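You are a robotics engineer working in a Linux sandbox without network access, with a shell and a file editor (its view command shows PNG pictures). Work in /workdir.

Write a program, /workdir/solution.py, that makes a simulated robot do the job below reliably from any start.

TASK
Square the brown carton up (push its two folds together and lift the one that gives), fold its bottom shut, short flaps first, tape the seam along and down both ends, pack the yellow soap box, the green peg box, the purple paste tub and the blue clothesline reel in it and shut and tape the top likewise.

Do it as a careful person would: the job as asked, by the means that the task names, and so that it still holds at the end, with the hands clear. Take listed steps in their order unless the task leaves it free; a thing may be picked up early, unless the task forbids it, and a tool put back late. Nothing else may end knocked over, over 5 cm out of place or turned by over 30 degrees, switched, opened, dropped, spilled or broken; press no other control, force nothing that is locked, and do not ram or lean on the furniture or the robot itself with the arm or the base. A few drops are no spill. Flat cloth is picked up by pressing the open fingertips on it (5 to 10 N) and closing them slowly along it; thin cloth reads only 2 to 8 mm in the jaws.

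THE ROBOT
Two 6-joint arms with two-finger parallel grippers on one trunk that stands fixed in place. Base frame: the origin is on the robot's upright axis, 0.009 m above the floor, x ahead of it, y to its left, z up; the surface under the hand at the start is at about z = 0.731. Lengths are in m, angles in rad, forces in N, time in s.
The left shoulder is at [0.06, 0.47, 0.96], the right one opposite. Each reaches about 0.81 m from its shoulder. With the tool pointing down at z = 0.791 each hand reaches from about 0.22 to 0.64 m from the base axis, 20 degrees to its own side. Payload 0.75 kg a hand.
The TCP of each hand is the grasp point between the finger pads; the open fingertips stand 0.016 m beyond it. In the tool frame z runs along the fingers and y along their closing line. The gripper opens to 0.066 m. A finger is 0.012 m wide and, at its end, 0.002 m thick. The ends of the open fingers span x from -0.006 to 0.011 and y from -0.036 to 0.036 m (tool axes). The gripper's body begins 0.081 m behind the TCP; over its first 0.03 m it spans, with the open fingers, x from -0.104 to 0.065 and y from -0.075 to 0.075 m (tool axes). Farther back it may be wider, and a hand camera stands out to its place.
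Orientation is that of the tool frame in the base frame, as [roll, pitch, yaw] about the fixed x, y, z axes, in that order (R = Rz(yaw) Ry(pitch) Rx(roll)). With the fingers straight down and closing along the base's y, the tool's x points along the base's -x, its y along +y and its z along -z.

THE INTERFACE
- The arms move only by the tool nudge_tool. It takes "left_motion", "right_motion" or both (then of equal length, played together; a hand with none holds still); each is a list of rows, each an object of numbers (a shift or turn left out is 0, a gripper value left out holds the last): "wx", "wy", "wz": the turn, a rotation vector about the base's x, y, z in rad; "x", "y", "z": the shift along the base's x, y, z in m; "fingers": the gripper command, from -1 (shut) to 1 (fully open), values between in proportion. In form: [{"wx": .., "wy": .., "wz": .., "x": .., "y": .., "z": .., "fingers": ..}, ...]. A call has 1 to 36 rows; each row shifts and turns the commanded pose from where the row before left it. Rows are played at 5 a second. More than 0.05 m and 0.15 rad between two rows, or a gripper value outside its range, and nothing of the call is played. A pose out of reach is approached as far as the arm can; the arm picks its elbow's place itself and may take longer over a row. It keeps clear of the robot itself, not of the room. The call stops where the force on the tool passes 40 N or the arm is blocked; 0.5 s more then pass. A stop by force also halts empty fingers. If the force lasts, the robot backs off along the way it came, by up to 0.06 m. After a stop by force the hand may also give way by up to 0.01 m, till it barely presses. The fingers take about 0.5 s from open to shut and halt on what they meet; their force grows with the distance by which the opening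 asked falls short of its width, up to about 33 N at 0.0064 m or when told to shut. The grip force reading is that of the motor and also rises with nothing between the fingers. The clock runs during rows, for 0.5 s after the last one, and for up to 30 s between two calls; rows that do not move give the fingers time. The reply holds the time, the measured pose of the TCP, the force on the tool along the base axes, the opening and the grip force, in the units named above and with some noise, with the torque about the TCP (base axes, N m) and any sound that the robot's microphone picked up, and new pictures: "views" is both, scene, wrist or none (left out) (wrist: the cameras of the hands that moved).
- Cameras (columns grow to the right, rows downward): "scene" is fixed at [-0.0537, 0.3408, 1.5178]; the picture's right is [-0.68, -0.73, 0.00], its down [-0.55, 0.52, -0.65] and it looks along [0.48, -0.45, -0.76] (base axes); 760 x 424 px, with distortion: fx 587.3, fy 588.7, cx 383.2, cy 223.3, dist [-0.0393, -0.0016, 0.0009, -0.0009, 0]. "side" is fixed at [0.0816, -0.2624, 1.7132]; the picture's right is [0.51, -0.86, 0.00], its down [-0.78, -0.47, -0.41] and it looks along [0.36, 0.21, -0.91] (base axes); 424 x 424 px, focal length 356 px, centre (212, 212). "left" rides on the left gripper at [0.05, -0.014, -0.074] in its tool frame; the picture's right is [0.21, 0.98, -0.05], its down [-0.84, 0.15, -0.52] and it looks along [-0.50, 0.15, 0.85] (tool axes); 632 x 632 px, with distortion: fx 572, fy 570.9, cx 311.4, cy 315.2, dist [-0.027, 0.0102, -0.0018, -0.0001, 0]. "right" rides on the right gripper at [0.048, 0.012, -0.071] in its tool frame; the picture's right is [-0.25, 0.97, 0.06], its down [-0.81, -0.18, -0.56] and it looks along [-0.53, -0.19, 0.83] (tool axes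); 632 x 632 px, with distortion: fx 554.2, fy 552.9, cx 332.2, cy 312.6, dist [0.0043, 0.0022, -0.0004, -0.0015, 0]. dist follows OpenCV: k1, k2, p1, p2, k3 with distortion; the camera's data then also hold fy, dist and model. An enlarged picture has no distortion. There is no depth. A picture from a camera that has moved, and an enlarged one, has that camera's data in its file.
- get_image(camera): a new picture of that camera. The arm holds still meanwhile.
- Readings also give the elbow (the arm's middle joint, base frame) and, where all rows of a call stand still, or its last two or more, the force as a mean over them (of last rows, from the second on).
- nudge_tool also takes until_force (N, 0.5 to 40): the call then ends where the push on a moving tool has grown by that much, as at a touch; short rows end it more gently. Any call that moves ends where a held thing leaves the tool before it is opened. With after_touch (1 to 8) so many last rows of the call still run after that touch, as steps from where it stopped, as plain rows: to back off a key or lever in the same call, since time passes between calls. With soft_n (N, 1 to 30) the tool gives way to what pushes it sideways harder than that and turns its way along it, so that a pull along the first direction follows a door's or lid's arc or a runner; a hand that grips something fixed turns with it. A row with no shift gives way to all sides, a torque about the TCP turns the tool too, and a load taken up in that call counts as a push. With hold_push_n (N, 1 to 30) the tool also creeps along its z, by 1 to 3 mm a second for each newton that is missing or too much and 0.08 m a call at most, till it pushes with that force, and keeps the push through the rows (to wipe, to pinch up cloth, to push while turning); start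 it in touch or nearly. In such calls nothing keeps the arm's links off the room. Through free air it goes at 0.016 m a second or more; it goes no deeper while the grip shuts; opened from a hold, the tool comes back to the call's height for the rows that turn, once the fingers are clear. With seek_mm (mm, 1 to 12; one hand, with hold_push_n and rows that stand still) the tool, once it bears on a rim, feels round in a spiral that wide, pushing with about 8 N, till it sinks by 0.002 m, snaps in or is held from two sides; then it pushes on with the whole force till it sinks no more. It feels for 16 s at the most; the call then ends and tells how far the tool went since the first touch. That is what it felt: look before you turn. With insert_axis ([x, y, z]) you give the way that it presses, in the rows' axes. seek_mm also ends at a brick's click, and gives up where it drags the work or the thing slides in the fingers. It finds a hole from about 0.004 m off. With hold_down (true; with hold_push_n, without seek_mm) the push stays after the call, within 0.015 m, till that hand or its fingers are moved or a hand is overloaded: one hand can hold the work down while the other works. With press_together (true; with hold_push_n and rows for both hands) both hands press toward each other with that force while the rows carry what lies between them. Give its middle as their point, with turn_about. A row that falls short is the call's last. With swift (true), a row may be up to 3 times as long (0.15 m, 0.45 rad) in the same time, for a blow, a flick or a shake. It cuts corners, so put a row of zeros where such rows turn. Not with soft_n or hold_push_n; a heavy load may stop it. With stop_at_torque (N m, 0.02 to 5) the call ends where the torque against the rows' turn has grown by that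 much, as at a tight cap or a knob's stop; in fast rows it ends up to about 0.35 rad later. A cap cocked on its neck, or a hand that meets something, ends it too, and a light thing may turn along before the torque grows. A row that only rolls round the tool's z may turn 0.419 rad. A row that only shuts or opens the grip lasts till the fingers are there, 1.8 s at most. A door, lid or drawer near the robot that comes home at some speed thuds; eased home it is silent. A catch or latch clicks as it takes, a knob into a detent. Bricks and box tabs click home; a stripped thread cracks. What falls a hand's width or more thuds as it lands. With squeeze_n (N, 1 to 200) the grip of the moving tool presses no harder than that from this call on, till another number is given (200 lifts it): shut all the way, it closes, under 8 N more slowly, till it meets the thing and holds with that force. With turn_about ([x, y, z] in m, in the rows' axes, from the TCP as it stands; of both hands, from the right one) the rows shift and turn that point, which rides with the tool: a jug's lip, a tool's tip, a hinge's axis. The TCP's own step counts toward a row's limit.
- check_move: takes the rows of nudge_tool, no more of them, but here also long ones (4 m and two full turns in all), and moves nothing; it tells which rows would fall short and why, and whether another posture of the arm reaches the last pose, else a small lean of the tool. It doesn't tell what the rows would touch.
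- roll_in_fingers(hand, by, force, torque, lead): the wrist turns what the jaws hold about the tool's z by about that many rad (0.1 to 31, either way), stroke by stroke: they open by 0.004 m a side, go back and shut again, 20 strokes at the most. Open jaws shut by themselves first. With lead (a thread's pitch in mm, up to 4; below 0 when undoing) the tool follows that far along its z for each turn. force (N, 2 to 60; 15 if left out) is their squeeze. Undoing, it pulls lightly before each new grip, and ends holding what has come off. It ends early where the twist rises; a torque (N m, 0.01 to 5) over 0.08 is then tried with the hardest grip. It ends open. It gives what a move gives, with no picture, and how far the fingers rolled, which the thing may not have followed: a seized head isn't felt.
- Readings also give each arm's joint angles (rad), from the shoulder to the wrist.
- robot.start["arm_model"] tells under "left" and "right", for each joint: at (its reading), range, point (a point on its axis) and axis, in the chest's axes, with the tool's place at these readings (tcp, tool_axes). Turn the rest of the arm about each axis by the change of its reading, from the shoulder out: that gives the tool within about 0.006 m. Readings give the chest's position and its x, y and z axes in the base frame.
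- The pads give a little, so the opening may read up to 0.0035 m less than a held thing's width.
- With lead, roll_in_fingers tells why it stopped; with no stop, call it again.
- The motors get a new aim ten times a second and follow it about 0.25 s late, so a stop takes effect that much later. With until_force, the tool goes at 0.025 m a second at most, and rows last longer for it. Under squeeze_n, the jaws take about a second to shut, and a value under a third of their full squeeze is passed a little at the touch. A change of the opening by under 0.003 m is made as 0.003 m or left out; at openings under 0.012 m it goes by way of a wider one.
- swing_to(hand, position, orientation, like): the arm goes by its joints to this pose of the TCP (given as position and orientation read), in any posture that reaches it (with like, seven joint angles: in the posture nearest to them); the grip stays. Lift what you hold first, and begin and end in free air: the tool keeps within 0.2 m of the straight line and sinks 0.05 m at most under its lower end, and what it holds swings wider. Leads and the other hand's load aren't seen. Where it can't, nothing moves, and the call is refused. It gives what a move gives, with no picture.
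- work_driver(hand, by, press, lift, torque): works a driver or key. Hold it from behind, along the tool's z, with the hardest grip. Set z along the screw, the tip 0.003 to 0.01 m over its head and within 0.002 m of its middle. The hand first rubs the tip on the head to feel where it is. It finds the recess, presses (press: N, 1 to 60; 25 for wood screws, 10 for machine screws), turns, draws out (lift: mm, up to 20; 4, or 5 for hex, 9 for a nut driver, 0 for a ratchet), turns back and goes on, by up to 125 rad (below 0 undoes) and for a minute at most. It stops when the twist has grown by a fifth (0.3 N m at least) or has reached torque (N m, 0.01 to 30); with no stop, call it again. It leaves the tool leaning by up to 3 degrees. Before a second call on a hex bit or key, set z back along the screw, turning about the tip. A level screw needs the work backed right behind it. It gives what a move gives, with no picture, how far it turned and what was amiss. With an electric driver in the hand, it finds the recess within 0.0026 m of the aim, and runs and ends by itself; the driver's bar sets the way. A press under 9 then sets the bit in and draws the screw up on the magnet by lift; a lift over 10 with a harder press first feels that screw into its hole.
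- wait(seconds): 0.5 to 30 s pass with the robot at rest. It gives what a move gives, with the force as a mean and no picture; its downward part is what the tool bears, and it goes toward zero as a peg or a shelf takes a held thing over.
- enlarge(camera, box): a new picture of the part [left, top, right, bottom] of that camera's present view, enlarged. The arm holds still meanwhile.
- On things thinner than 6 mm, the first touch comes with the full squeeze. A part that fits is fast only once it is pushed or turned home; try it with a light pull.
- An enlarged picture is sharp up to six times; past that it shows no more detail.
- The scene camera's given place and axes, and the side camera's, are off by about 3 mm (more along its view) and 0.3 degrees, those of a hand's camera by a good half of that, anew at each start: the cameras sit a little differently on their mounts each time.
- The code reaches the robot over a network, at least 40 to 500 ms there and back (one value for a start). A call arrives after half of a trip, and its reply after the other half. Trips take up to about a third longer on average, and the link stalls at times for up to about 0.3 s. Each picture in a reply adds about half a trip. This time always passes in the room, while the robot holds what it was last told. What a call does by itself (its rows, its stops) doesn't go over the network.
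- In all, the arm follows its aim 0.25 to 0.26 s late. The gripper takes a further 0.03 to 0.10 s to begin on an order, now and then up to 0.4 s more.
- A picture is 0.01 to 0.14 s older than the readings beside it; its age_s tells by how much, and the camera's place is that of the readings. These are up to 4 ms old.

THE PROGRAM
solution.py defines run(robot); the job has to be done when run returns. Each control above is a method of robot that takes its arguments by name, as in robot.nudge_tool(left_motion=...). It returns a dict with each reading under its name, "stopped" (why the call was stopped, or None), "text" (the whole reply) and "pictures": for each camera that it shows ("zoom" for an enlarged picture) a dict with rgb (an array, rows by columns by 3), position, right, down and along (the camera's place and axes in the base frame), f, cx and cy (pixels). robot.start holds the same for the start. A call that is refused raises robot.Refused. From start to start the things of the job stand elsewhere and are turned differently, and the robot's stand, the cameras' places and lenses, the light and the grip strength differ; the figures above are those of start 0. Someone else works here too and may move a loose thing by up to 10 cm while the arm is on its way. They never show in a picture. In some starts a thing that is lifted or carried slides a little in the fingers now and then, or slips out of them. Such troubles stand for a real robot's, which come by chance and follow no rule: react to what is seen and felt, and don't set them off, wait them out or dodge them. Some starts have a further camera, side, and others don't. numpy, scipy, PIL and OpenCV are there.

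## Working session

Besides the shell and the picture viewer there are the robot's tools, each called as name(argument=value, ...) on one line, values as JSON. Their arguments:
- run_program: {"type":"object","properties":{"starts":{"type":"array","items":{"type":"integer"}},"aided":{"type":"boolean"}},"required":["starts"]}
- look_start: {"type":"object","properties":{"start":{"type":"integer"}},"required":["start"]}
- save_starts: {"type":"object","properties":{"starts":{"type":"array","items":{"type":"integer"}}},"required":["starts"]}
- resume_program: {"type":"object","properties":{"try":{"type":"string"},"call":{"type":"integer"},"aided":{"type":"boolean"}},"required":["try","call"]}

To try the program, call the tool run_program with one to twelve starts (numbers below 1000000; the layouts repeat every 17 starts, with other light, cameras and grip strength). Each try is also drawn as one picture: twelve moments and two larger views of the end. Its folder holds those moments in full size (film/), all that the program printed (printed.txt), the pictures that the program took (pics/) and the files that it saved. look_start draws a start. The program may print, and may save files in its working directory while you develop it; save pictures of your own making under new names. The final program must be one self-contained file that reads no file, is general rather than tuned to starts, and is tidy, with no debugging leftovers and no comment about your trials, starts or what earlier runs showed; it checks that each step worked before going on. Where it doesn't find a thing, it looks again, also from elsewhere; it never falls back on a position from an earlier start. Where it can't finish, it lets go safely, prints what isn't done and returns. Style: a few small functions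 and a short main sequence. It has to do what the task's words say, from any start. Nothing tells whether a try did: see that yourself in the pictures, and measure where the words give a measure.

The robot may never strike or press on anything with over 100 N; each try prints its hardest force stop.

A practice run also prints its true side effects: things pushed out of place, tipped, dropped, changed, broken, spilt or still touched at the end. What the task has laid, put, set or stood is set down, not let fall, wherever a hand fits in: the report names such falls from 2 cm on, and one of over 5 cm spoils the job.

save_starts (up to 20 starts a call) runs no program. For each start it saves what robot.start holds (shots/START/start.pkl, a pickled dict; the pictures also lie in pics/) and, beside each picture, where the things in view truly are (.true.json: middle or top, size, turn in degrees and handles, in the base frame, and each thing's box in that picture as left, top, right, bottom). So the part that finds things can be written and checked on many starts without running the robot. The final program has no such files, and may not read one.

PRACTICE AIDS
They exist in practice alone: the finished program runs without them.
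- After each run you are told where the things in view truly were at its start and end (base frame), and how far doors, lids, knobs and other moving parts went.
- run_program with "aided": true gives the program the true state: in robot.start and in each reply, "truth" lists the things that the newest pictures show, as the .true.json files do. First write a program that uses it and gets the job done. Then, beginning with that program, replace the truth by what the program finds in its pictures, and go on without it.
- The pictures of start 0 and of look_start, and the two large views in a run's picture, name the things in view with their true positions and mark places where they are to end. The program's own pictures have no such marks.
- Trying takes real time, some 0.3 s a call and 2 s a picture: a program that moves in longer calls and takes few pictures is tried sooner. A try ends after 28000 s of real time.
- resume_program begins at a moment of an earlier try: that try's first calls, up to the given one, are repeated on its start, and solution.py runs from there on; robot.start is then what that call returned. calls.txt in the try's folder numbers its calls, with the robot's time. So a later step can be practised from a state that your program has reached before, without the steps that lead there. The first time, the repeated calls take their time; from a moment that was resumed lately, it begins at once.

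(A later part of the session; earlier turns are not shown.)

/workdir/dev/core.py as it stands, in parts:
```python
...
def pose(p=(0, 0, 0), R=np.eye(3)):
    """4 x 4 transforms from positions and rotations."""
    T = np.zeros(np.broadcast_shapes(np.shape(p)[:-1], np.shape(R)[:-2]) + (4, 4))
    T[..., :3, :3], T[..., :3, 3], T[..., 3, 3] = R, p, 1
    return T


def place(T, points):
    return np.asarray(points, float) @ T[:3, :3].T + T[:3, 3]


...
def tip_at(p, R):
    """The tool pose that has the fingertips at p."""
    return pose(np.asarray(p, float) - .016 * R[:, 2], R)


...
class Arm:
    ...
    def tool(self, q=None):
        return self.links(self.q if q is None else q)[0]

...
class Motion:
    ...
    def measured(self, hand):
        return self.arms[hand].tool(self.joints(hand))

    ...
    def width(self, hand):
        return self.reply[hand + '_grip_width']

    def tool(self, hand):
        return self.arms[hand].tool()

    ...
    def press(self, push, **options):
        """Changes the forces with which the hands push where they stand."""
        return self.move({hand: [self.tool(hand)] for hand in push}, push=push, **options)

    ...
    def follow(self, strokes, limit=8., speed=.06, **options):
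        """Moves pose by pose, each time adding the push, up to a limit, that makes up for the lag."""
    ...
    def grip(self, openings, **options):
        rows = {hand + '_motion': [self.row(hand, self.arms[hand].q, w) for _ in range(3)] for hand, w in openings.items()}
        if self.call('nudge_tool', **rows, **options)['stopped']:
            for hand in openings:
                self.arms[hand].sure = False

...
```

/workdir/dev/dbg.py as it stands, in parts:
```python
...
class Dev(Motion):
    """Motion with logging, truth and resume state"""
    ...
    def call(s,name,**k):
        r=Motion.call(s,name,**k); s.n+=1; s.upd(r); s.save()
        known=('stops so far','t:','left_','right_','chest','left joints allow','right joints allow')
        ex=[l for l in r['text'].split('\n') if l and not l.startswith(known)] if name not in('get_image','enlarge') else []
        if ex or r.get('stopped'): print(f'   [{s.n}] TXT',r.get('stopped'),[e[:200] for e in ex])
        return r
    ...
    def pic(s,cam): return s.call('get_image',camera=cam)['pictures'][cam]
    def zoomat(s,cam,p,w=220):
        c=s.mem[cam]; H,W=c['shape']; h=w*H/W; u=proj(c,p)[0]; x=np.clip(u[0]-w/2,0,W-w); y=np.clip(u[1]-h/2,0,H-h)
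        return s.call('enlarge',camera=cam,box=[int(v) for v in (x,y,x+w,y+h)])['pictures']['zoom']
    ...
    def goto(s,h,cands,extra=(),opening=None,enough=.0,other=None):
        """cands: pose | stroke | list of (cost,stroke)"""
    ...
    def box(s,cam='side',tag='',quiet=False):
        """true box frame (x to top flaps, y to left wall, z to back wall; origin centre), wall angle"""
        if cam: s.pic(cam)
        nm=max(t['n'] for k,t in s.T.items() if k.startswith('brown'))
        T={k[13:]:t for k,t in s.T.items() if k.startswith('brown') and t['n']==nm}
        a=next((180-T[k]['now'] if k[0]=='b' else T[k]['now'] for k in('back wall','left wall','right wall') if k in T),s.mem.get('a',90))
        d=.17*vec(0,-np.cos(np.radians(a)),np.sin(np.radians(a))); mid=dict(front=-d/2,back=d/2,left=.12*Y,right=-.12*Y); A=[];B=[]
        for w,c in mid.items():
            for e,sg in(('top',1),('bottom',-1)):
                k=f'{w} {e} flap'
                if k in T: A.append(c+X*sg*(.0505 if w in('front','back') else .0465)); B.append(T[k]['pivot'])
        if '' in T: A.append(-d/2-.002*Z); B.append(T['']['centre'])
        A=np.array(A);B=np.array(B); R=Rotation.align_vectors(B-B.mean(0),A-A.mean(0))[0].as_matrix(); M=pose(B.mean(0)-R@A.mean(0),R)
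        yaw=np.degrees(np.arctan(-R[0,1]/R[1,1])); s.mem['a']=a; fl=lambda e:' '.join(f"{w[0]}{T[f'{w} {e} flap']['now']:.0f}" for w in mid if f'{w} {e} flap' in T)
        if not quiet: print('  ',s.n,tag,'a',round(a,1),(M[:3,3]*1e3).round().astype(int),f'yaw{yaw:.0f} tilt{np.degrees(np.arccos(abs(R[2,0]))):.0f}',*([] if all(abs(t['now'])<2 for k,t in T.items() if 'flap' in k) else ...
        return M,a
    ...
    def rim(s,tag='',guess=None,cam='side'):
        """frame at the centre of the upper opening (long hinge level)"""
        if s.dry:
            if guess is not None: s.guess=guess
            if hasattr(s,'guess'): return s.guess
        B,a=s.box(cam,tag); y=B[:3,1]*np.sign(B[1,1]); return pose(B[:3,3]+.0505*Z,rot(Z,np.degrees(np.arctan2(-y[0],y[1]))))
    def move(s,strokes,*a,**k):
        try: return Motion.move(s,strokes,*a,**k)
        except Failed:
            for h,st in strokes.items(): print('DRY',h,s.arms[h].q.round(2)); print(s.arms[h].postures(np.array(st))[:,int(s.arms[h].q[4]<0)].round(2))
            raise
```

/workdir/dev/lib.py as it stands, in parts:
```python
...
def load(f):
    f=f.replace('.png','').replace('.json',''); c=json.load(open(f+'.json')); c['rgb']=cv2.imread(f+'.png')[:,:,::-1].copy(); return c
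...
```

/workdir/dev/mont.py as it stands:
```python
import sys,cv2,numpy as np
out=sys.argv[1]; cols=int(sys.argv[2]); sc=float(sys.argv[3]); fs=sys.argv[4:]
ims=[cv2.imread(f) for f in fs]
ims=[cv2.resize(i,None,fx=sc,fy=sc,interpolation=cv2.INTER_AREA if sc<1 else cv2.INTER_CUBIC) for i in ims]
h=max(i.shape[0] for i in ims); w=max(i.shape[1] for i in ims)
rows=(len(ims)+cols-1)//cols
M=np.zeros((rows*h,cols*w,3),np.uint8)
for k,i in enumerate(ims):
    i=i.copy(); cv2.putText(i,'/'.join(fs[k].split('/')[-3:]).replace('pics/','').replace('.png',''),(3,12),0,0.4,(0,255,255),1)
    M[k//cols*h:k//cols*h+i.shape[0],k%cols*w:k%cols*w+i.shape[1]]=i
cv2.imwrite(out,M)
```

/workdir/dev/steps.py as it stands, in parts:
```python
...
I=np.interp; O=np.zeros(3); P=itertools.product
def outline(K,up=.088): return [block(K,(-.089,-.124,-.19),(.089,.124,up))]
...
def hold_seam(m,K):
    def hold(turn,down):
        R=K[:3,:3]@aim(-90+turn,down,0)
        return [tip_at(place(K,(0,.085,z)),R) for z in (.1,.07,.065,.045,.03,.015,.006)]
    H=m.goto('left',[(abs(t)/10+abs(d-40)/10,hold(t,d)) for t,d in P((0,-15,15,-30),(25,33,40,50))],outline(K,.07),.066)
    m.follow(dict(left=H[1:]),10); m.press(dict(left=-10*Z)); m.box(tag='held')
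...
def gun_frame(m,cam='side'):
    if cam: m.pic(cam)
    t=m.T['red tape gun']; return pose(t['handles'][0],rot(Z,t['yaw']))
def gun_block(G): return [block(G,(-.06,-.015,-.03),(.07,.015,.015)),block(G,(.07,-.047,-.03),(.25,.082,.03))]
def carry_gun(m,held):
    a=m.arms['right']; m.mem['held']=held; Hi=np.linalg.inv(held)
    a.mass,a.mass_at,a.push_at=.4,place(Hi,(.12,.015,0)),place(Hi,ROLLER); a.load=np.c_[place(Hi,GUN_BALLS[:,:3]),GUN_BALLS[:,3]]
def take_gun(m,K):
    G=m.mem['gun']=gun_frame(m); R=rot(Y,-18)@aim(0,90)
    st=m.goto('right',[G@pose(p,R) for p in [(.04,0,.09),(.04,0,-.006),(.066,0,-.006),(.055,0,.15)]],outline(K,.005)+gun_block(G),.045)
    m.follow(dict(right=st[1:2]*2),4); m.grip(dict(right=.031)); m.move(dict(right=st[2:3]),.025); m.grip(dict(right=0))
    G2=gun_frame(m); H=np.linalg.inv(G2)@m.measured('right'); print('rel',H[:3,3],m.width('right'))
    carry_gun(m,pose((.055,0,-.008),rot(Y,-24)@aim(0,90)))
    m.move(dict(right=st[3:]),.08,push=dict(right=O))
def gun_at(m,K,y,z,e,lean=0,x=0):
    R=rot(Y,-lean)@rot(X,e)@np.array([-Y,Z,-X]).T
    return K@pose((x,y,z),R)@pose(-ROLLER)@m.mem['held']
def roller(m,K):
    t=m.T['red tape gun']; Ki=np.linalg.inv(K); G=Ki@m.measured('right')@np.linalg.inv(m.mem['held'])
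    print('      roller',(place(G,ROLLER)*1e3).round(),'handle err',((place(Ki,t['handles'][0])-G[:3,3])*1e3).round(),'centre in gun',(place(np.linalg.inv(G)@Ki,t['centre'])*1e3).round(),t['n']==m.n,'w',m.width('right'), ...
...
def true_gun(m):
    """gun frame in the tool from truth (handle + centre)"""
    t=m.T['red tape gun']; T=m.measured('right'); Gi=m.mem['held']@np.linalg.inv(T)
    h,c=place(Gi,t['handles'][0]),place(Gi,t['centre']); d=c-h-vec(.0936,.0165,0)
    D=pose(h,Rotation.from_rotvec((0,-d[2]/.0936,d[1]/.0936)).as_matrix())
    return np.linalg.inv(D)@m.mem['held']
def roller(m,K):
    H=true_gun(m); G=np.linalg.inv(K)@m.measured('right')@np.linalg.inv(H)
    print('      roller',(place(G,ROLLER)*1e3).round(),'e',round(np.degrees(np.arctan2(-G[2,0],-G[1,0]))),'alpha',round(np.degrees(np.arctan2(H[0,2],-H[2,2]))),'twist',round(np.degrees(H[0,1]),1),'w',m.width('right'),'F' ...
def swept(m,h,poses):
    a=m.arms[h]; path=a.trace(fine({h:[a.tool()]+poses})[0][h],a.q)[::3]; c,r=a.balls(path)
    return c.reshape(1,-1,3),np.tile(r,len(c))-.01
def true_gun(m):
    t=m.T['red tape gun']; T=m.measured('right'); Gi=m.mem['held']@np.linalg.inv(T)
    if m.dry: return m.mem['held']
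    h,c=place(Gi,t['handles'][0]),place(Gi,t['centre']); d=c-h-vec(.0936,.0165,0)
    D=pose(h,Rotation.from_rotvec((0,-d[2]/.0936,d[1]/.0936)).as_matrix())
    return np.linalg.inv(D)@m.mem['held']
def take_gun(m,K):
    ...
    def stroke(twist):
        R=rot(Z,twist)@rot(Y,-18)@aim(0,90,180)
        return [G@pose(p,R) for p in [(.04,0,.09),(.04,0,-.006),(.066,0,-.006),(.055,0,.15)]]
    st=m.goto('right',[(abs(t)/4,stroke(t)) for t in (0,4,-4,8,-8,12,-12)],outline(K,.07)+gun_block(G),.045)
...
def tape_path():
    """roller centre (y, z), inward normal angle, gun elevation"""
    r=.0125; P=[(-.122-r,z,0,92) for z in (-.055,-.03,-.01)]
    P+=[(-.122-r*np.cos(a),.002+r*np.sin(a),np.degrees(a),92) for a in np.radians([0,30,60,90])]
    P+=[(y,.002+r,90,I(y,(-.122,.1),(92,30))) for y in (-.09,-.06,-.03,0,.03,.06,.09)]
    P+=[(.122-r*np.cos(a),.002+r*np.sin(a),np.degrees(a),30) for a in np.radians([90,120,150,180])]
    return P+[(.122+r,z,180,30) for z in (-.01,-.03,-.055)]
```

View /workdir/pics/a.png

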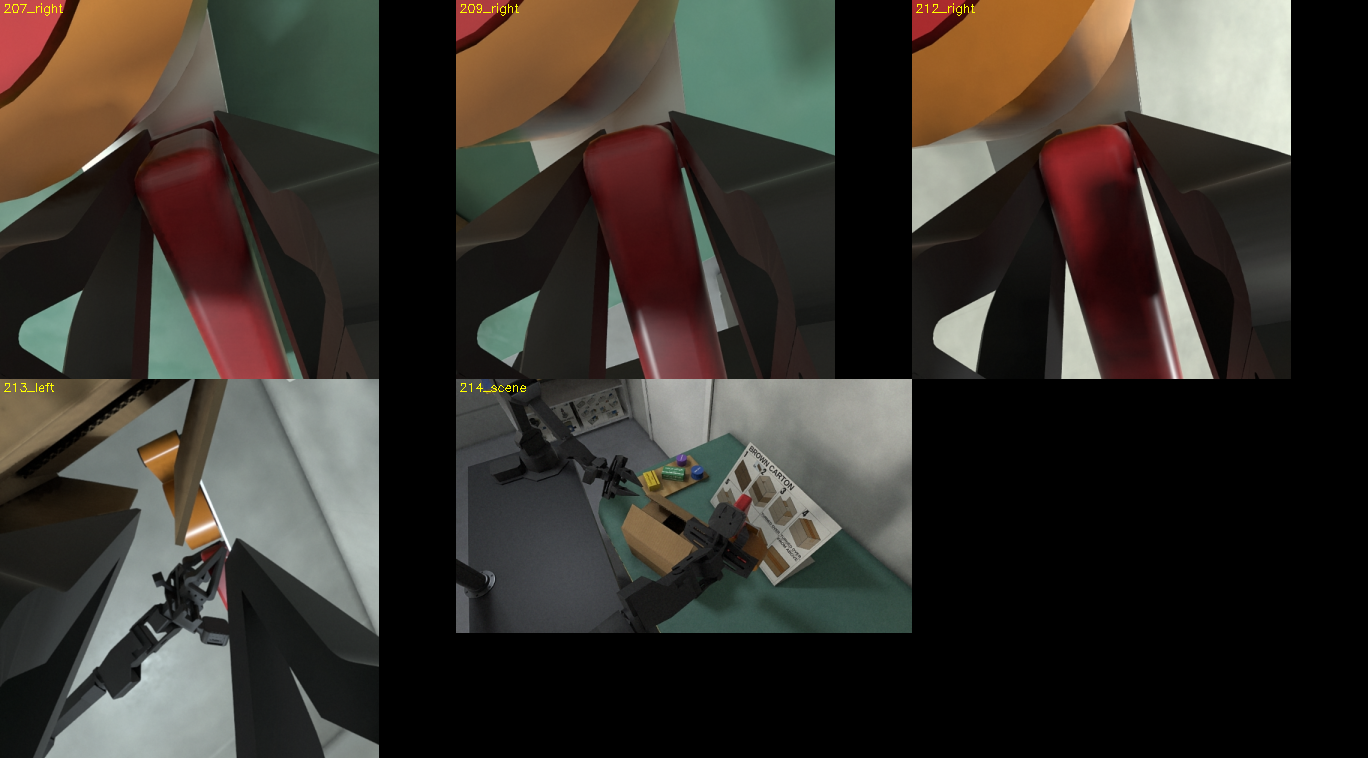

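```bash
cd /workdir; python3 - <<'E'
s=open('dev/steps.py').read()
s=s.replace("return [G@pose(p,R) for p in [(.04,0,.09),(.04,0,-.006),(.066,0,-.006),(.055,0,.15)]]","return [G@pose(p,R) for p in [(.04,0,.09),(.04,0,-.006),(.053,0,-.006),(.053,0,.15)]]")
s+='''
def tape(m,K):
    g=lambda *a: gun_at(m,K,*a); N=lambda n,f: dict(right=K[:3,:3]@vec(0,np.cos(np.radians(n)),-np.sin(np.radians(n)))*f)
    def see(tag,*cams):
        m.box(tag=tag); roller(m,K)
        for c in cams: m.zoomat(c,place(K,(0,.03,-.02)),170 if c=='side' else 300)
    T=tape_path()
    m.move(dict(right=[g(-.15,-.055,92)]),.06); m.follow(dict(right=[g(-.14,-.055,92),g(-.1345,-.055,92)]),3); m.press(N(0,7)); see('wall')
    for i,(y,z,n,e) in enumerate(T):
        m.move(dict(right=[g(y,z,e)]),.04,push=N(n,6 if n%90<1 else 5))
        if y==-.03:
            see('mid')
            def hold(turn,down,roll):
                R=K[:3,:3]@aim(-90+turn,down,roll); return [tip_at(place(K,(.062,.07,z)),R) for z in (.04,.004)]
            m.move(dict(left=[pose(.04*Z)@m.tool('left')]),push=dict(left=O))
            H=m.goto('left',[(abs(d-40)/20,hold(t,d,r)) for t,d,r in P((0,-15,-30,-45),(20,30,40,50),(0,45,90))],outline(K,.005),.01,.02,swept(m,'right',[g(y,z,e) for y,z,n,e in T[i:]]))
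            m.follow(dict(left=H[1:]*2),3); m.press(dict(left=m.arms['left'].push-13*Z)); see('side hold')
        if n==180: see('last')
    m.move(dict(right=[g(.16,-.055,30)]),.04,push=dict(right=O)); m.move(dict(right=[g(.16,-.055,30,0,-.1)]),.05); see('cut','scene','side')
'''
s=s.replace("return [tip_at(place(K,(0,.085,z)),R) for z in (.1,.07,.065,.045,.03,.015,.006)]","return [tip_at(place(K,(0,.07,z)),R) for z in (.1,.07,.065,.045,.03,.015,.006)]")
open('dev/steps.py','w').write(s)
E
cat > solution.py <<'E'
import sys; sys.path.insert(0,'/workdir/dev')
from steps import *
def run(robot):
    m=Dev(robot,('053',160))
    K=m.rim('free',guess=pose((.383,-.141,.9295),rot(Z,25)))
    m.move(dict(right=[pose((0,0,.06))@m.tool('right')]))
    take_gun(m,K)
    g=lambda *a: gun_at(m,K,*a)
    m.pic('side'); carry_gun(m,true_gun(m))
    st=m.goto('right',[g(-.165,.03,92),g(-.165,-.055,92)]+[g(y,z,e) for y,z,n,e in tape_path()],outline(K,.07))
    m.box(tag='gun there'); roller(m,K); carry_gun(m,true_gun(m))
    hold_seam(m,K); m.pic('left'); tape(m,K)
E
dev/d 5 053 160
```

```text
   goto right cand [2] cost 4.35 [-0.03  0.03  2.3  -0.14  0.51 -2.82] [-0.03 -0.06  2.16 -0.1   0.73 -2.87] gap 0.008
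   goto right cand [0] cost 6.02 [ 0.26 -0.32  2.08  0.76  0.26 -0.78] [ 1.54  0.87  0.97 -1.43  1.38  0.73] gap 0.095
   178 gun there a 87.7 [ 383 -141  879] yaw25 tiltnan B: f47 b47 l94 r94 T: f1 b0 l-0 r0 | l[ 29 150  32] P[0 0 0] r[  21 -203  222] P[0 0 0]
   goto left cand [2] cost 0.83 [-1.06  0.36  1.39 -0.12  0.53  0.15] [-1.06  0.45  1.56 -0.23  0.26  0.27] gap 0.154
   189 held a 87.7 [ 383 -141  879] yaw25 tiltnan B: f47 b47 l94 r94 T: f1 b0 l-0 r0 | l[  1  85 -39] P[  0   0 -10] r[  21 -203  222] P[0 0 0]
   195 wall a 87.7 [ 383 -141  879] yaw25 tiltnan B: f47 b47 l94 r94 T: f1 b0 l-0 r0 | l[  1  85 -39] P[  0   0 -10] r[  22 -153  123] P[0 7 0]
   206 mid a 87.7 [ 383 -141  879] yaw25 tiltnan B: f47 b47 l94 r94 T: f1 b0 l-0 r0 | l[  1  85 -39] P[  0   0 -10] r[ 23  13 182] P[ 0  0 -6]
   goto left cand [42] cost 0.37 [-0.73  0.75  0.92 -0.86  1.21  1.4 ] [-0.73  0.78  1.   -0.89  1.15  1.48] gap 0.018
   214 side hold a 87.7 [ 383 -141  879] yaw25 tiltnan B: f47 b47 l94 r94 T: f1 b0 l-0 r0 | l[ 61  80 -38] P[  1   0 -11] r[ 23  13 182] P[ 0  0 -6]
   223 last a 87.7 [ 383 -141  879] yaw25 tiltnan B: f47 b47 l94 r94 T: f1 b0 l-0 r0 | l[ 61  80 -38] P[  1   0 -11] r[ 33 252 126] P[ 0 -6  0]
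   225 last a 87.7 [ 383 -141  879] yaw25 tiltnan B: f47 b47 l94 r94 T: f1 b0 l-0 r0 | l[ 61  80 -38] P[  1   0 -11] r[ 33 252 108] P[ 0 -6  0]
   227 last a 87.7 [ 383 -141  879] yaw25 tiltnan B: f47 b47 l94 r94 T: f1 b0 l-0 r0 | l[ 61  80 -38] P[  1   0 -11] r[ 33 252  88] P[ 0 -6  0]
   229 last a 87.7 [ 383 -141  879] yaw25 tiltnan B: f47 b47 l94 r94 T: f1 b0 l-0 r0 | l[ 61  80 -38] P[  1   0 -11] r[ 33 252  62] P[ 0 -6  0]
   232 cut a 87.7 [ 383 -141  879] yaw25 tiltnan B: f47 b47 l94 r94 T: f1 b0 l-0 r0 | l[ 61  80 -38] P[  1   0 -11] r[-80 294  73] P[0 0 0]
```

```bash
cd /workdir; sed -i 's/np.arccos(abs(R\[2,0\]))/np.arccos(min(1,abs(R[2,0])))/' dev/dbg.py; python3 - <<'E'
s=open('/workdir/dev/dbg.py').read()
s=s.replace("if ex or r.get('stopped'): print(f'   [{s.n}] TXT',r.get('stopped'),[e[:200] for e in ex])","if ex: print(f'[{s.n}]',' / '.join(e.split('; the commanded')[0][:150] for e in ex))")
open('/workdir/dev/dbg.py','w').write(s)
E
```

```text
(no output)
```

resume_program(try="053_start5", call=160, aided=true)

```text
start 5: the program crashed; ended at 543 s after 17 calls; force stops 0; side effects: parcel gun is still touched; picture: runs/054_start5/film.png
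truly, at the start (base frame, m): brown carton middle [0.429, -0.085, 0.744], turned -92.0 degrees; yellow soap box middle [0.455, 0.213, 0.772], turned 85.0 degrees; brown carton inside top [0.385, -0.084, 0.831], turned -92.0 degrees; green peg box middle [0.558, 0.206, 0.774], turned -37.0 degrees; purple paste tub middle [0.629, 0.265, 0.774], turned 51.0 degrees; blue clothesline reel middle [0.656, 0.163, 0.774], turned 21.0 degrees; goods board middle [0.553, 0.207, 0.749], turned -85.0 degrees; brown carton left bottom flap middle [0.341, -0.047, 0.751], turned to 0.0 degrees (shut 90.0, open 0.0); brown carton front bottom flap middle [0.336, -0.082, 0.744], turned to 0.0 degrees (shut 90.0, open 0.0); brown carton back bottom flap middle [0.329, -0.252, 0.754], turned to 0.0 degrees (shut 90.0, open 0.0); brown carton left wall middle [0.431, -0.05, 0.751], turned to 2.0 degrees (shut 90.0, open 0.0); brown carton right bottom flap middle [0.332, -0.287, 0.747], turned to -0.0 degrees (shut 90.0, open 0.0); brown carton back wall middle [0.423, -0.255, 0.754], turned to 178.0 degrees (shut 90.0, open 0.0); brown carton left top flap middle [0.52, -0.054, 0.751], turned to 0.0 degrees (shut 90.0, open 0.0); brown carton front top flap middle [0.523, -0.089, 0.744], turned to 0.0 degrees (shut 90.0, open 0.0); brown carton back top flap middle [0.517, -0.259, 0.754], turned to 0.0 degrees (shut 90.0, open 0.0)
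truly, at the end (base frame, m): brown carton middle [0.303, -0.175, 0.879], turned -65.0 degrees; yellow soap box middle [0.455, 0.213, 0.772], turned 85.0 degrees; brown carton inside top [0.382, -0.138, 0.923], turned -65.0 degrees; green peg box middle [0.558, 0.206, 0.774], turned -37.0 degrees; purple paste tub middle [0.629, 0.265, 0.774], turned 51.0 degrees; blue clothesline reel middle [0.656, 0.163, 0.774], turned 21.0 degrees; red tape gun middle [0.467, -0.494, 0.909], turned -14.0 degrees; brown carton left bottom flap middle [0.348, -0.07, 0.923], turned to 93.8 degrees (shut 90.0, open 0.0); brown carton left wall middle [0.332, -0.031, 0.879], turned to 87.7 degrees (shut 90.0, open 0.0); brown carton back bottom flap middle [0.435, -0.121, 0.959], turned to 46.6 degrees (shut 90.0, open 0.0); brown carton front bottom flap middle [0.332, -0.162, 0.959], turned to 47.4 degrees (shut 90.0, open 0.0); brown carton left top flap middle [0.332, -0.031, 0.789], turned to -0.0 degrees (shut 90.0, open 0.0); brown carton back wall middle [0.463, -0.107, 0.879], turned to 92.3 degrees (shut 90.0, open 0.0); brown carton right bottom flap middle [0.418, -0.212, 0.922], turned to 94.4 degrees (shut 90.0, open 0.0); brown carton right wall middle [0.435, -0.251, 0.879], turned to 87.7 degrees (shut 90.0, open 0.0); brown carton back top flap middle [0.463, -0.107, 0.785], turned to 0.2 degrees (shut 90.0, open 0.0)
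truly, parts that move: brown carton left bottom flap turns from 90 (shut) to 0 (open) degrees: 0 at the start, 0 to 153.6 on the way, 93.8 at the end; brown carton front bottom flap turns from 90 (shut) to 0 (open) degrees: 0 at the start, -0.3 to 80.9 on the way, 47.4 at the end; brown carton back bottom flap turns from 90 (shut) to 0 (open) degrees: 0 at the start, -2.7 to 79.6 on the way, 46.6 at the end; brown carton left wall turns from 90 (shut) to 0 (open) degrees: 2 at the start, 2 to 89.4 on the way, 87.7 at the end; brown carton right bottom flap turns from 90 (shut) to 0 (open) degrees: -0 at the start, -0 to 154.7 on the way, 94.4 at the end; brown carton back wall turns from 90 (shut) to 0 (open) degrees: 178 at the start, 90.6 to 178 on the way, 92.3 at the end; brown carton left top flap turns from 90 (shut) to 0 (open) degrees: 0 at the start, 0 to 0 on the way, -0 at the end; brown carton front top flap turns from 90 (shut) to 0 (open) degrees: 0 at the start, 0 to 1.5 on the way, 1.4 at the end
   161 free a 87.7 [ 383 -141  879] yaw25 tilt0 B: f47 b47 l94 r94 T: b0 l-0 r0 | l[ 32 142  53] P[0 0 0] r[ -24 -144   51] P[0 0 0]
rel [ 0.0534  0.0046 -0.0051] 0.0221
[[ 0.26 -0.16  1.66  0.18  0.9  -0.22]
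 [ 0.26 -0.15  1.92  0.25  0.63 -0.31]
 [ 0.36 -0.16  1.94  0.13  0.61 -0.14]
 [ 0.36 -0.17  1.86  0.12  0.69 -0.12]
 [ 0.36 -0.18  1.8   0.11  0.76 -0.11]
 [ 0.36 -0.18  1.77  0.11  0.8  -0.11]
 [ 0.37 -0.18  1.74  0.1   0.82 -0.1 ]
 [ 0.38 -0.18  1.73  0.09  0.83 -0.07]
 [ 0.4  -0.18  1.73  0.07  0.84 -0.05]
 [ 0.67 -0.15  1.68 -0.32  0.9   0.29]
 [ 0.9  -0.06  1.6  -0.59  1.04  0.51]
 [ 1.08  0.07  1.47 -0.77  1.2   0.62]
 [ 1.22  0.24  1.3  -0.89  1.37  0.64]
 [ 1.33  0.45  1.06 -0.99  1.53  0.59]
 [ 1.41  0.72  0.7  -1.09  1.7   0.44]
 [ 1.47  0.94  0.43 -1.2    nan  0.3 ]
 [ 1.5   0.98  0.43 -1.23   nan  0.3 ]
 [ 1.51  0.98  0.43 -1.23   nan  0.31]
 [ 1.51  0.99  0.43 -1.23   nan  0.32]
 [ 1.51  1.    0.43 -1.23   nan  0.33]
 [ 1.51  1.02  0.43 -1.22   nan  0.35]
 [ 1.51  1.05  0.43 -1.21   nan  0.37]
 [ 1.51  1.09  0.43 -1.21   nan  0.41]]
Traceback (most recent call last):
  File "solution.py", line 10, in run
    st=m.goto('right',[g(-.165,.03,92),g(-.165,-.055,92)]+[g(y,z,e) for y,z,n,e in tape_path()],outline(K,.07))
  File "/workdir/dev/dbg.py", line 70, in goto
    raise Failed('unreachable '+h)
core.Failed: unreachable right
```

```bash
cd /workdir; dev/m 3 0.6 '2*right.png' '2*side.png' ; python3 - <<'E'
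import pickle,numpy as np,glob
f=sorted(glob.glob('/workdir/runs/054*/st/*.pkl'),key=lambda s:int(s.split('/')[-1][:-4]))[-1]
d=pickle.load(open(f,'rb')); print(d['T']['red tape gun'], d['reply']['right_position'], d['reply']['right_orientation'])
E
```

```text
{'name': 'red tape gun', 'centre': [0.467, -0.494, 0.909], 'size': [0.307, 0.125, 0.058], 'yaw': -14.0, 'tilt': 28, 'foot_top_z': [0.811, 1.008], 'handles': [[0.383, -0.49, 0.954]], 'n': 177} [0.4153, -0.4979, 0.9196] [3.117, -0.301, -0.23]
```

View /workdir/pics/a.png

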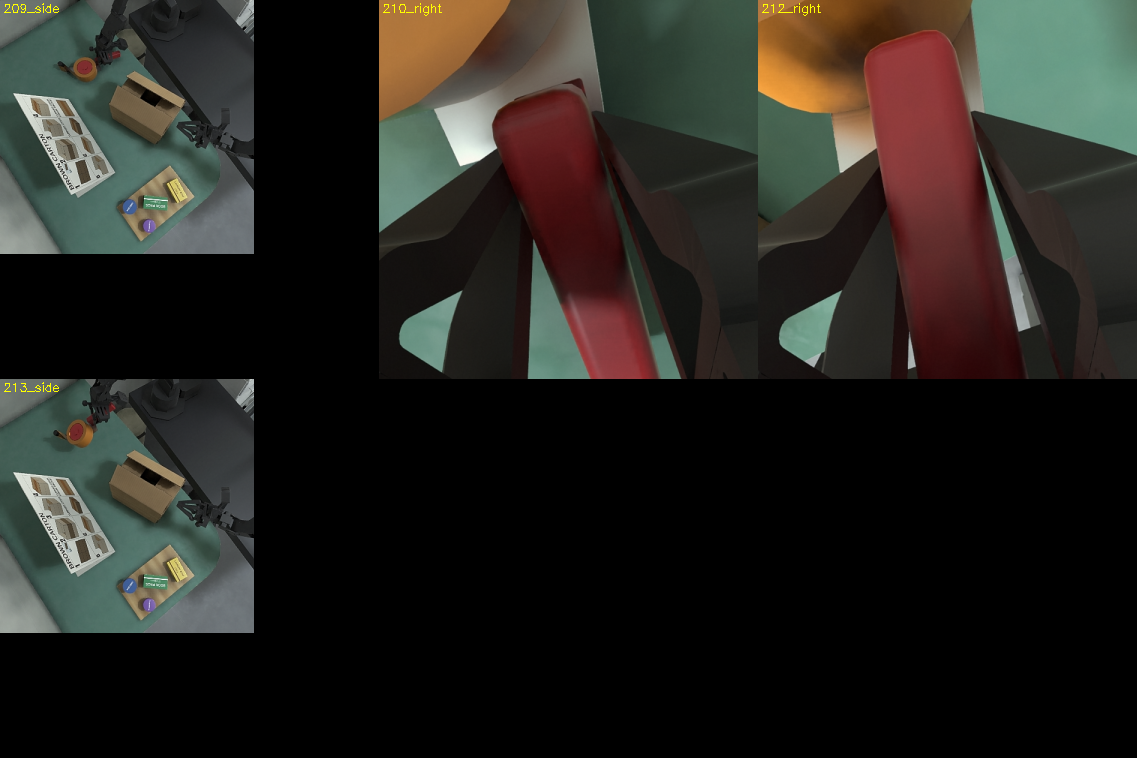

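```bash
cd /workdir; sed -n 1,200p dev/lib.py | grep -n "^def " ; grep -n -A12 "^def ortho" dev/lib.py; python3 - <<'E'
import glob,json,numpy as np
for f in sorted(glob.glob('/workdir/runs/0[01]*/pics/*zoom*.json'))+sorted(glob.glob('/workdir/runs/00*/pics/*right*.json')):
    if 'true' in f or '/000' in f: continue
    c=json.load(open(f)); print(f[14:-5],np.round(c['position'],2),np.round(c['along'],2),round(c['f']))
E
```

```text
5:def unit(v): v=np.asarray(v,float); return v/np.linalg.norm(v)
6:def rot(axis,deg): return Rot.from_rotvec(unit(axis)*np.radians(deg)).as_matrix()
8:def frame(z,y):
10:def framex(z,x):
12:def aim(az,down,roll=0):
15:def rv(R): return Rot.from_matrix(R).as_rotvec()
94:def K(c): return np.array([[c['f'],0,c['cx']],[0,c.get('fy',c['f']),c['cy']],[0,0,1.]])
95:def CR(c): return np.array([c['right'],c['down'],c['along']],float)
96:def proj(c,P):
99:def rays(c,uv):
102:def onz(c,uv,z):
105:def load(f):
107:def ortho(c,x0,x1,y0,y1,z,res=.001):
111:def imsave(f,im): cv2.imwrite(f,np.ascontiguousarray(im[:,:,::-1]))
114:def Rz(a): c,s=np.cos(a),np.sin(a); return np.array([[c,-s,0],[s,c,0],[0,0,1.]])
115:def Ry(a): c,s=np.cos(a),np.sin(a); return np.array([[c,0,s],[0,1.,0],[-s,0,c]])
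116:def fk(h,q):
120:def ik(h,p,R,flip=False):
128:def like(q): return np.insert(q,2,0)
129:def jpath(h,q0,q1,step=.12):
133:def gunR(az,el):
135:def zoomat(b,cam,p,w=220):
137:def cams(b):
141:def ikn(h,p,R,q0):
107:def ortho(c,x0,x1,y0,y1,z,res=.001):
108-    xs=np.arange(x1,x0,-res); ys=np.arange(y1,y0,-res); P=np.stack(np.broadcast_arrays(xs[:,None],ys[None],z),-1)
109-    uv=proj(c,P.reshape(-1,3)).reshape(len(xs),len(ys),2).astype(np.float32)
110-    return cv2.remap(c['rgb'],uv[...,0],uv[...,1],cv2.INTER_LINEAR)
111-def imsave(f,im): cv2.imwrite(f,np.ascontiguousarray(im[:,:,::-1]))
112-LIM=np.array([[-3.054,3.054],[-1.815,1.2217],[.035,3.106],[-3.054,3.054],[-1.8326,2.199],[-3.054,3.054]])
113-SG={'left':A(-1,1,1,-1,1,-1),'right':np.ones(6)}
114-def Rz(a): c,s=np.cos(a),np.sin(a); return np.array([[c,-s,0],[s,c,0],[0,0,1.]])
115-def Ry(a): c,s=np.cos(a),np.sin(a); return np.array([[c,0,s],[0,1.,0],[-s,0,c]])
116-def fk(h,q):
117-    q=np.array(q,float); q=(np.delete(q,2) if len(q)==7 else q)*SG[h]
118-    e=SH[h]+Rz(q[0])@Ry(q[1]+.1966)@Z*.3058; F=Rz(q[0])@Ry(q[1]+q[2]); w=e+F@Z*.3; R=F@Rz(q[3])@Ry(q[4])@Rz(q[5])
119-    return w+R@Z*.1998,R,e,w
002_start0/pics/002_zoom [-0.05  0.34  1.52] [ 0.48 -0.45 -0.76] 1228
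002_start0/pics/003_zoom [ 0.08 -0.26  1.71] [ 0.36  0.21 -0.91] 820
002_start0/pics/004_zoom [-0.05  0.34  1.52] [ 0.48 -0.45 -0.76] 2430
003_start0/pics/006_zoom [-0.05  0.34  1.52] [ 0.48 -0.45 -0.76] 1426
003_start0/pics/010_zoom [-0.05  0.34  1.52] [ 0.48 -0.45 -0.76] 1020
003_start0/pics/012_zoom [-0.05  0.34  1.52] [ 0.48 -0.45 -0.76] 1020
004_start0/pics/003_zoom [-0.05  0.34  1.52] [ 0.48 -0.45 -0.76] 1113
004_start0/pics/006_zoom [-0.05  0.34  1.52] [ 0.48 -0.45 -0.76] 1118
004_start0/pics/008_zoom [-0.05  0.34  1.52] [ 0.48 -0.45 -0.76] 1118
010_start5/pics/008_zoom [ 0.24 -0.54  1.61] [ 0.27  0.52 -0.81] 1443
010_start5/pics/010_zoom [ 0.24 -0.54  1.61] [ 0.27  0.52 -0.81] 1443
010_start5/pics/013_zoom [ 0.24 -0.54  1.61] [ 0.27  0.52 -0.81] 1446
010_start5/pics/014_zoom [0.62 0.09 1.75] [-0.14 -0.22 -0.97] 1038
011_start5/pics/009_zoom [ 0.24 -0.54  1.61] [ 0.27  0.52 -0.81] 1443
011_start5/pics/011_zoom [ 0.24 -0.54  1.61] [ 0.27  0.52 -0.81] 1443
011_start5/pics/014_zoom [ 0.24 -0.54  1.61] [ 0.27  0.52 -0.81] 1446
011_start5/pics/015_zoom [0.62 0.09 1.75] [-0.14 -0.22 -0.97] 1038
012_start5/pics/012_zoom [ 0.24 -0.54  1.61] [ 0.27  0.52 -0.81] 1443
012_start5/pics/018_zoom [ 0.24 -0.54  1.61] [ 0.27  0.52 -0.81] 1443
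012_start5/pics/020_zoom [ 0.24 -0.54  1.61] [ 0.27  0.52 -0.81] 1443
015_start5/pics/121_zoom [ 0.24 -0.54  1.61] [ 0.27  0.52 -0.81] 1440
018_start1/pics/008_zoom [ 0.34 -0.63  1.52] [ 0.16  0.66 -0.73] 924
018_start1/pics/009_zoom [ 0.34 -0.63  1.52] [ 0.16  0.66 -0.73] 924
018_start1/pics/010_zoom [ 0.34 -0.63  1.52] [ 0.16  0.66 -0.73] 924
018_start1/pics/011_zoom [ 0.15 -0.24  2.05] [ 0.28  0.2  -0.94] 1444
018_start1/pics/012_zoom [ 0.15 -0.24  2.05] [ 0.28  0.2  -0.94] 1444
018_start1/pics/013_zoom [ 0.15 -0.24  2.05] [ 0.28  0.2  -0.94] 1444
018_start5/pics/008_zoom [ 0.24 -0.54  1.61] [ 0.27  0.52 -0.81] 965
018_start5/pics/009_zoom [ 0.24 -0.54  1.61] [ 0.27  0.52 -0.81] 966
018_start5/pics/010_zoom [ 0.24 -0.54  1.61] [ 0.27  0.52 -0.81] 966
018_start5/pics/011_zoom [0.62 0.09 1.75] [-0.14 -0.22 -0.97] 916
018_start5/pics/012_zoom [0.62 0.09 1.75] [-0.14 -0.22 -0.97] 916
018_start5/pics/013_zoom [0.62 0.09 1.75] [-0.14 -0.22 -0.97] 916
002_start0/pics/001_right [ 0.28 -0.42  1.13] [ 0.52 -0.19 -0.83] 554
002_start0/pics/005_right [ 0.24 -0.58  1.13] [ 0.52 -0.18 -0.84] 554
003_start0/pics/002_right [ 0.4  -0.49  1.01] [ 0.13 -0.17 -0.98] 554
003_start0/pics/003_right [ 0.4  -0.45  0.93] [ 0.14 -0.17 -0.98] 554
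003_start0/pics/005_right [ 0.31 -0.4   0.88] [ 0.48 -0.49 -0.73] 554
005_start3/pics/002_right [ 0.38 -0.53  0.79] [ 0.13  0.94 -0.31] 563
005_start3/pics/003_right [ 0.38 -0.51  0.79] [ 0.14  0.94 -0.32] 563
005_start3/pics/004_right [ 0.38 -0.49  0.84] [ 0.14  0.94 -0.32] 563
005_start3/pics/005_right [ 0.38 -0.45  0.9 ] [ 0.13  0.94 -0.33] 563
006_start16/pics/004_right [ 0.44 -0.46  0.82] [-0.64  0.39 -0.66] 594
006_start16/pics/010_right [ 0.42 -0.36  0.97] [-0.64  0.41 -0.65] 594
008_start16/pics/002_right [ 0.3  -0.52  0.84] [ 0.69 -0.19 -0.7 ] 594
008_start16/pics/005_right [ 0.3  -0.52  0.93] [ 0.66 -0.18 -0.73] 594
```

```bash
cd /workdir; ls runs/049*/pics/*right.png runs/050*/pics/*left.png; python3 dev/mont.py pics/a.png 3 0.7 runs/003_start0/pics/002_right.png runs/003_start0/pics/003_right.png $(ls runs/049*/pics/*right.png | tail -1)
```

```text
runs/049_start5/pics/241_right.pngls: cannot access 'runs/050*/pics/*left.png': No such file or directory
```

View /workdir/pics/a.png

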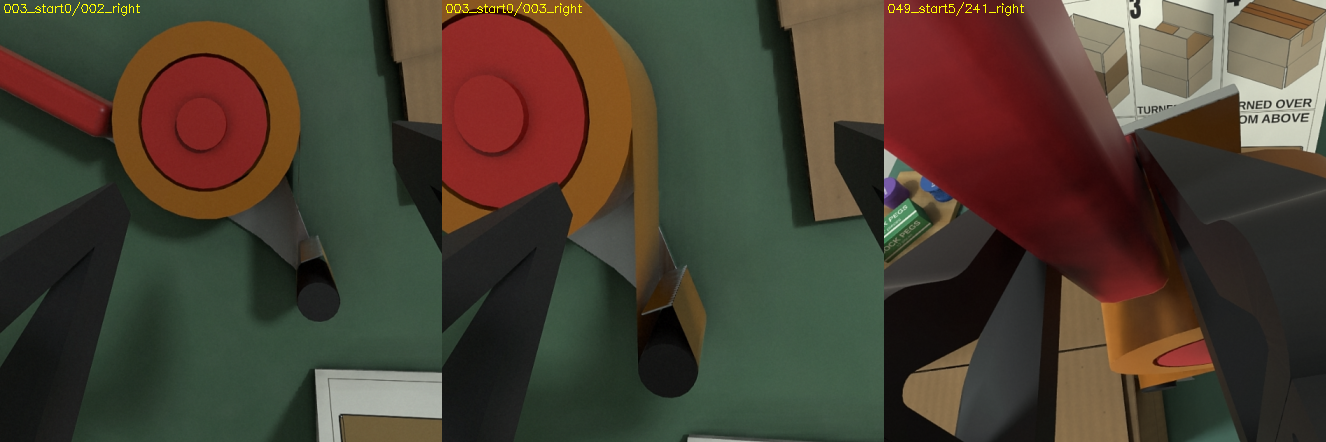

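```bash
cd /workdir; cat >> dev/steps.py <<'E'
def take_gun(m,K):
    G=m.mem['gun']=gun_frame(m); R=rot(Y,-34)@aim(0,90)
    st=m.goto('right',[G@pose(p,R) for p in [(.045,0,.09),(.045,0,.0),(.062,0,-.005),(.062,0,.15)]],outline(K,.07)+gun_block(G),.042)
    m.follow(dict(right=st[1:2]*2),3); m.grip(dict(right=.033)); m.move(dict(right=st[2:3]),.025); m.grip(dict(right=0))
    G2=gun_frame(m); H=np.linalg.inv(G2)@m.measured('right'); print('rel',H[:3,3],m.width('right')); m.pic('right')
    carry_gun(m,pose((.062,0,-.005),R))
    m.move(dict(right=st[3:]),.08,push=dict(right=O)); m.pic('right')
def tape_path():
    """roller centre (y, z), inward normal angle, gun elevation, lean"""
    r=.0125; P=[(-.122-r,z,0,78,0) for z in (-.05,-.03,-.01)]
    P+=[(-.122-r*np.cos(a),.002+r*np.sin(a),np.degrees(a),76,0) for a in np.radians([0,30,60,90])]
    P+=[(y,.002+r,90,I(y,(-.06,.122),(76,38)),I(y,(0,.122),(0,6))) for y in (-.09,-.06,-.03,0,.03,.06,.09)]
    P+=[(.122-r*np.cos(a),.002+r*np.sin(a),np.degrees(a),38,6) for a in np.radians([90,120,150,180])]
    return P+[(.122+r,z,180,38,8) for z in (-.01,-.03,-.05)]
def tape(m,K):
    g=lambda *a: gun_at(m,K,*a); N=lambda n,f: dict(right=K[:3,:3]@vec(0,np.cos(np.radians(n)),-np.sin(np.radians(n)))*f)
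    def see(tag,*cams):
        if m.dry: return
        m.box(tag=tag); roller(m,K)
        for c in cams: m.zoomat(c,place(K,(0,.03,-.02)),170 if c=='side' else 300)
    T=tape_path()
    m.move(dict(right=[g(-.15,-.05,78)]),.06); m.follow(dict(right=[g(-.14,-.05,78),g(-.1345,-.05,78)]),3); m.press(N(0,7)); see('wall')
    for i,(y,z,n,e,l) in enumerate(T):
        m.move(dict(right=[g(y,z,e,l)]),.04,push=N(n,6 if n%90<1 else 5))
        if y==-.03:
            see('mid')
            def hold(turn,down,roll):
                R=K[:3,:3]@aim(-90+turn,down,roll); return [tip_at(place(K,(.062,.07,z)),R) for z in (.04,.004)]
            m.move(dict(left=[pose(.04*Z)@m.tool('left')]),push=dict(left=O))
            H=m.goto('left',[(abs(d-40)/20,hold(t,d,r)) for t,d,r in P((0,-15,-30,-45),(20,30,40,50),(0,45,90))],outline(K,.005),.01,.02,swept(m,'right',[g(y,z,e,l) for y,z,n,e,l in T[i:]]))
            m.follow(dict(left=H[1:]*2),3); m.press(dict(left=m.arms['left'].push-13*Z)); see('side hold')
        if n==180 and z<0: see('last')
    m.move(dict(right=[g(.15,-.05,36,12)]),.04,push=dict(right=O)); m.move(dict(right=[g(.16,-.05,36,12,-.1)]),.05); see('cut','scene','side')
E
cat > solution.py <<'E'
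import sys; sys.path.insert(0,'/workdir/dev')
from steps import *
def run(robot):
    m=Dev(robot,('053',160))
    K=m.rim('free',guess=pose((.383,-.141,.9295),rot(Z,25)))
    m.move(dict(right=[pose((0,0,.06))@m.tool('right')]))
    take_gun(m,K)
    g=lambda *a: gun_at(m,K,*a)
    st=m.goto('right',[g(-.165,.03,78),g(-.165,-.05,78)]+[g(y,z,e,l) for y,z,n,e,l in tape_path()],outline(K,.07))
    m.box(tag='gun there'); roller(m,K)
    hold_seam(m,K); m.pic('left'); tape(m,K)
E
dev/d 5 053 160 | head -40
```

```text
   goto right cand [0] cost 7.06 [-0.02 -0.02  2.49  2.35 -0.12 -2.22] [-0.03 -0.14  2.35  2.9  -0.35 -2.8 ] gap 0.01
   goto right cand [0] cost 0.15 [ 0.52 -0.29  1.93  2.78 -0.55  0.19] [ 1.55  0.83  0.94  1.8  -1.54  0.85] gap 0.115
   goto left cand [2] cost 0.83 [-1.06  0.36  1.39 -0.12  0.53  0.15] [-1.06  0.45  1.56 -0.23  0.26  0.27] gap 0.154
   goto left cand [42] cost 0.06 [-0.73  0.75  0.92 -0.86  1.21  1.4 ] [-0.73  0.78  1.   -0.89  1.15  1.48] gap 0.027
```

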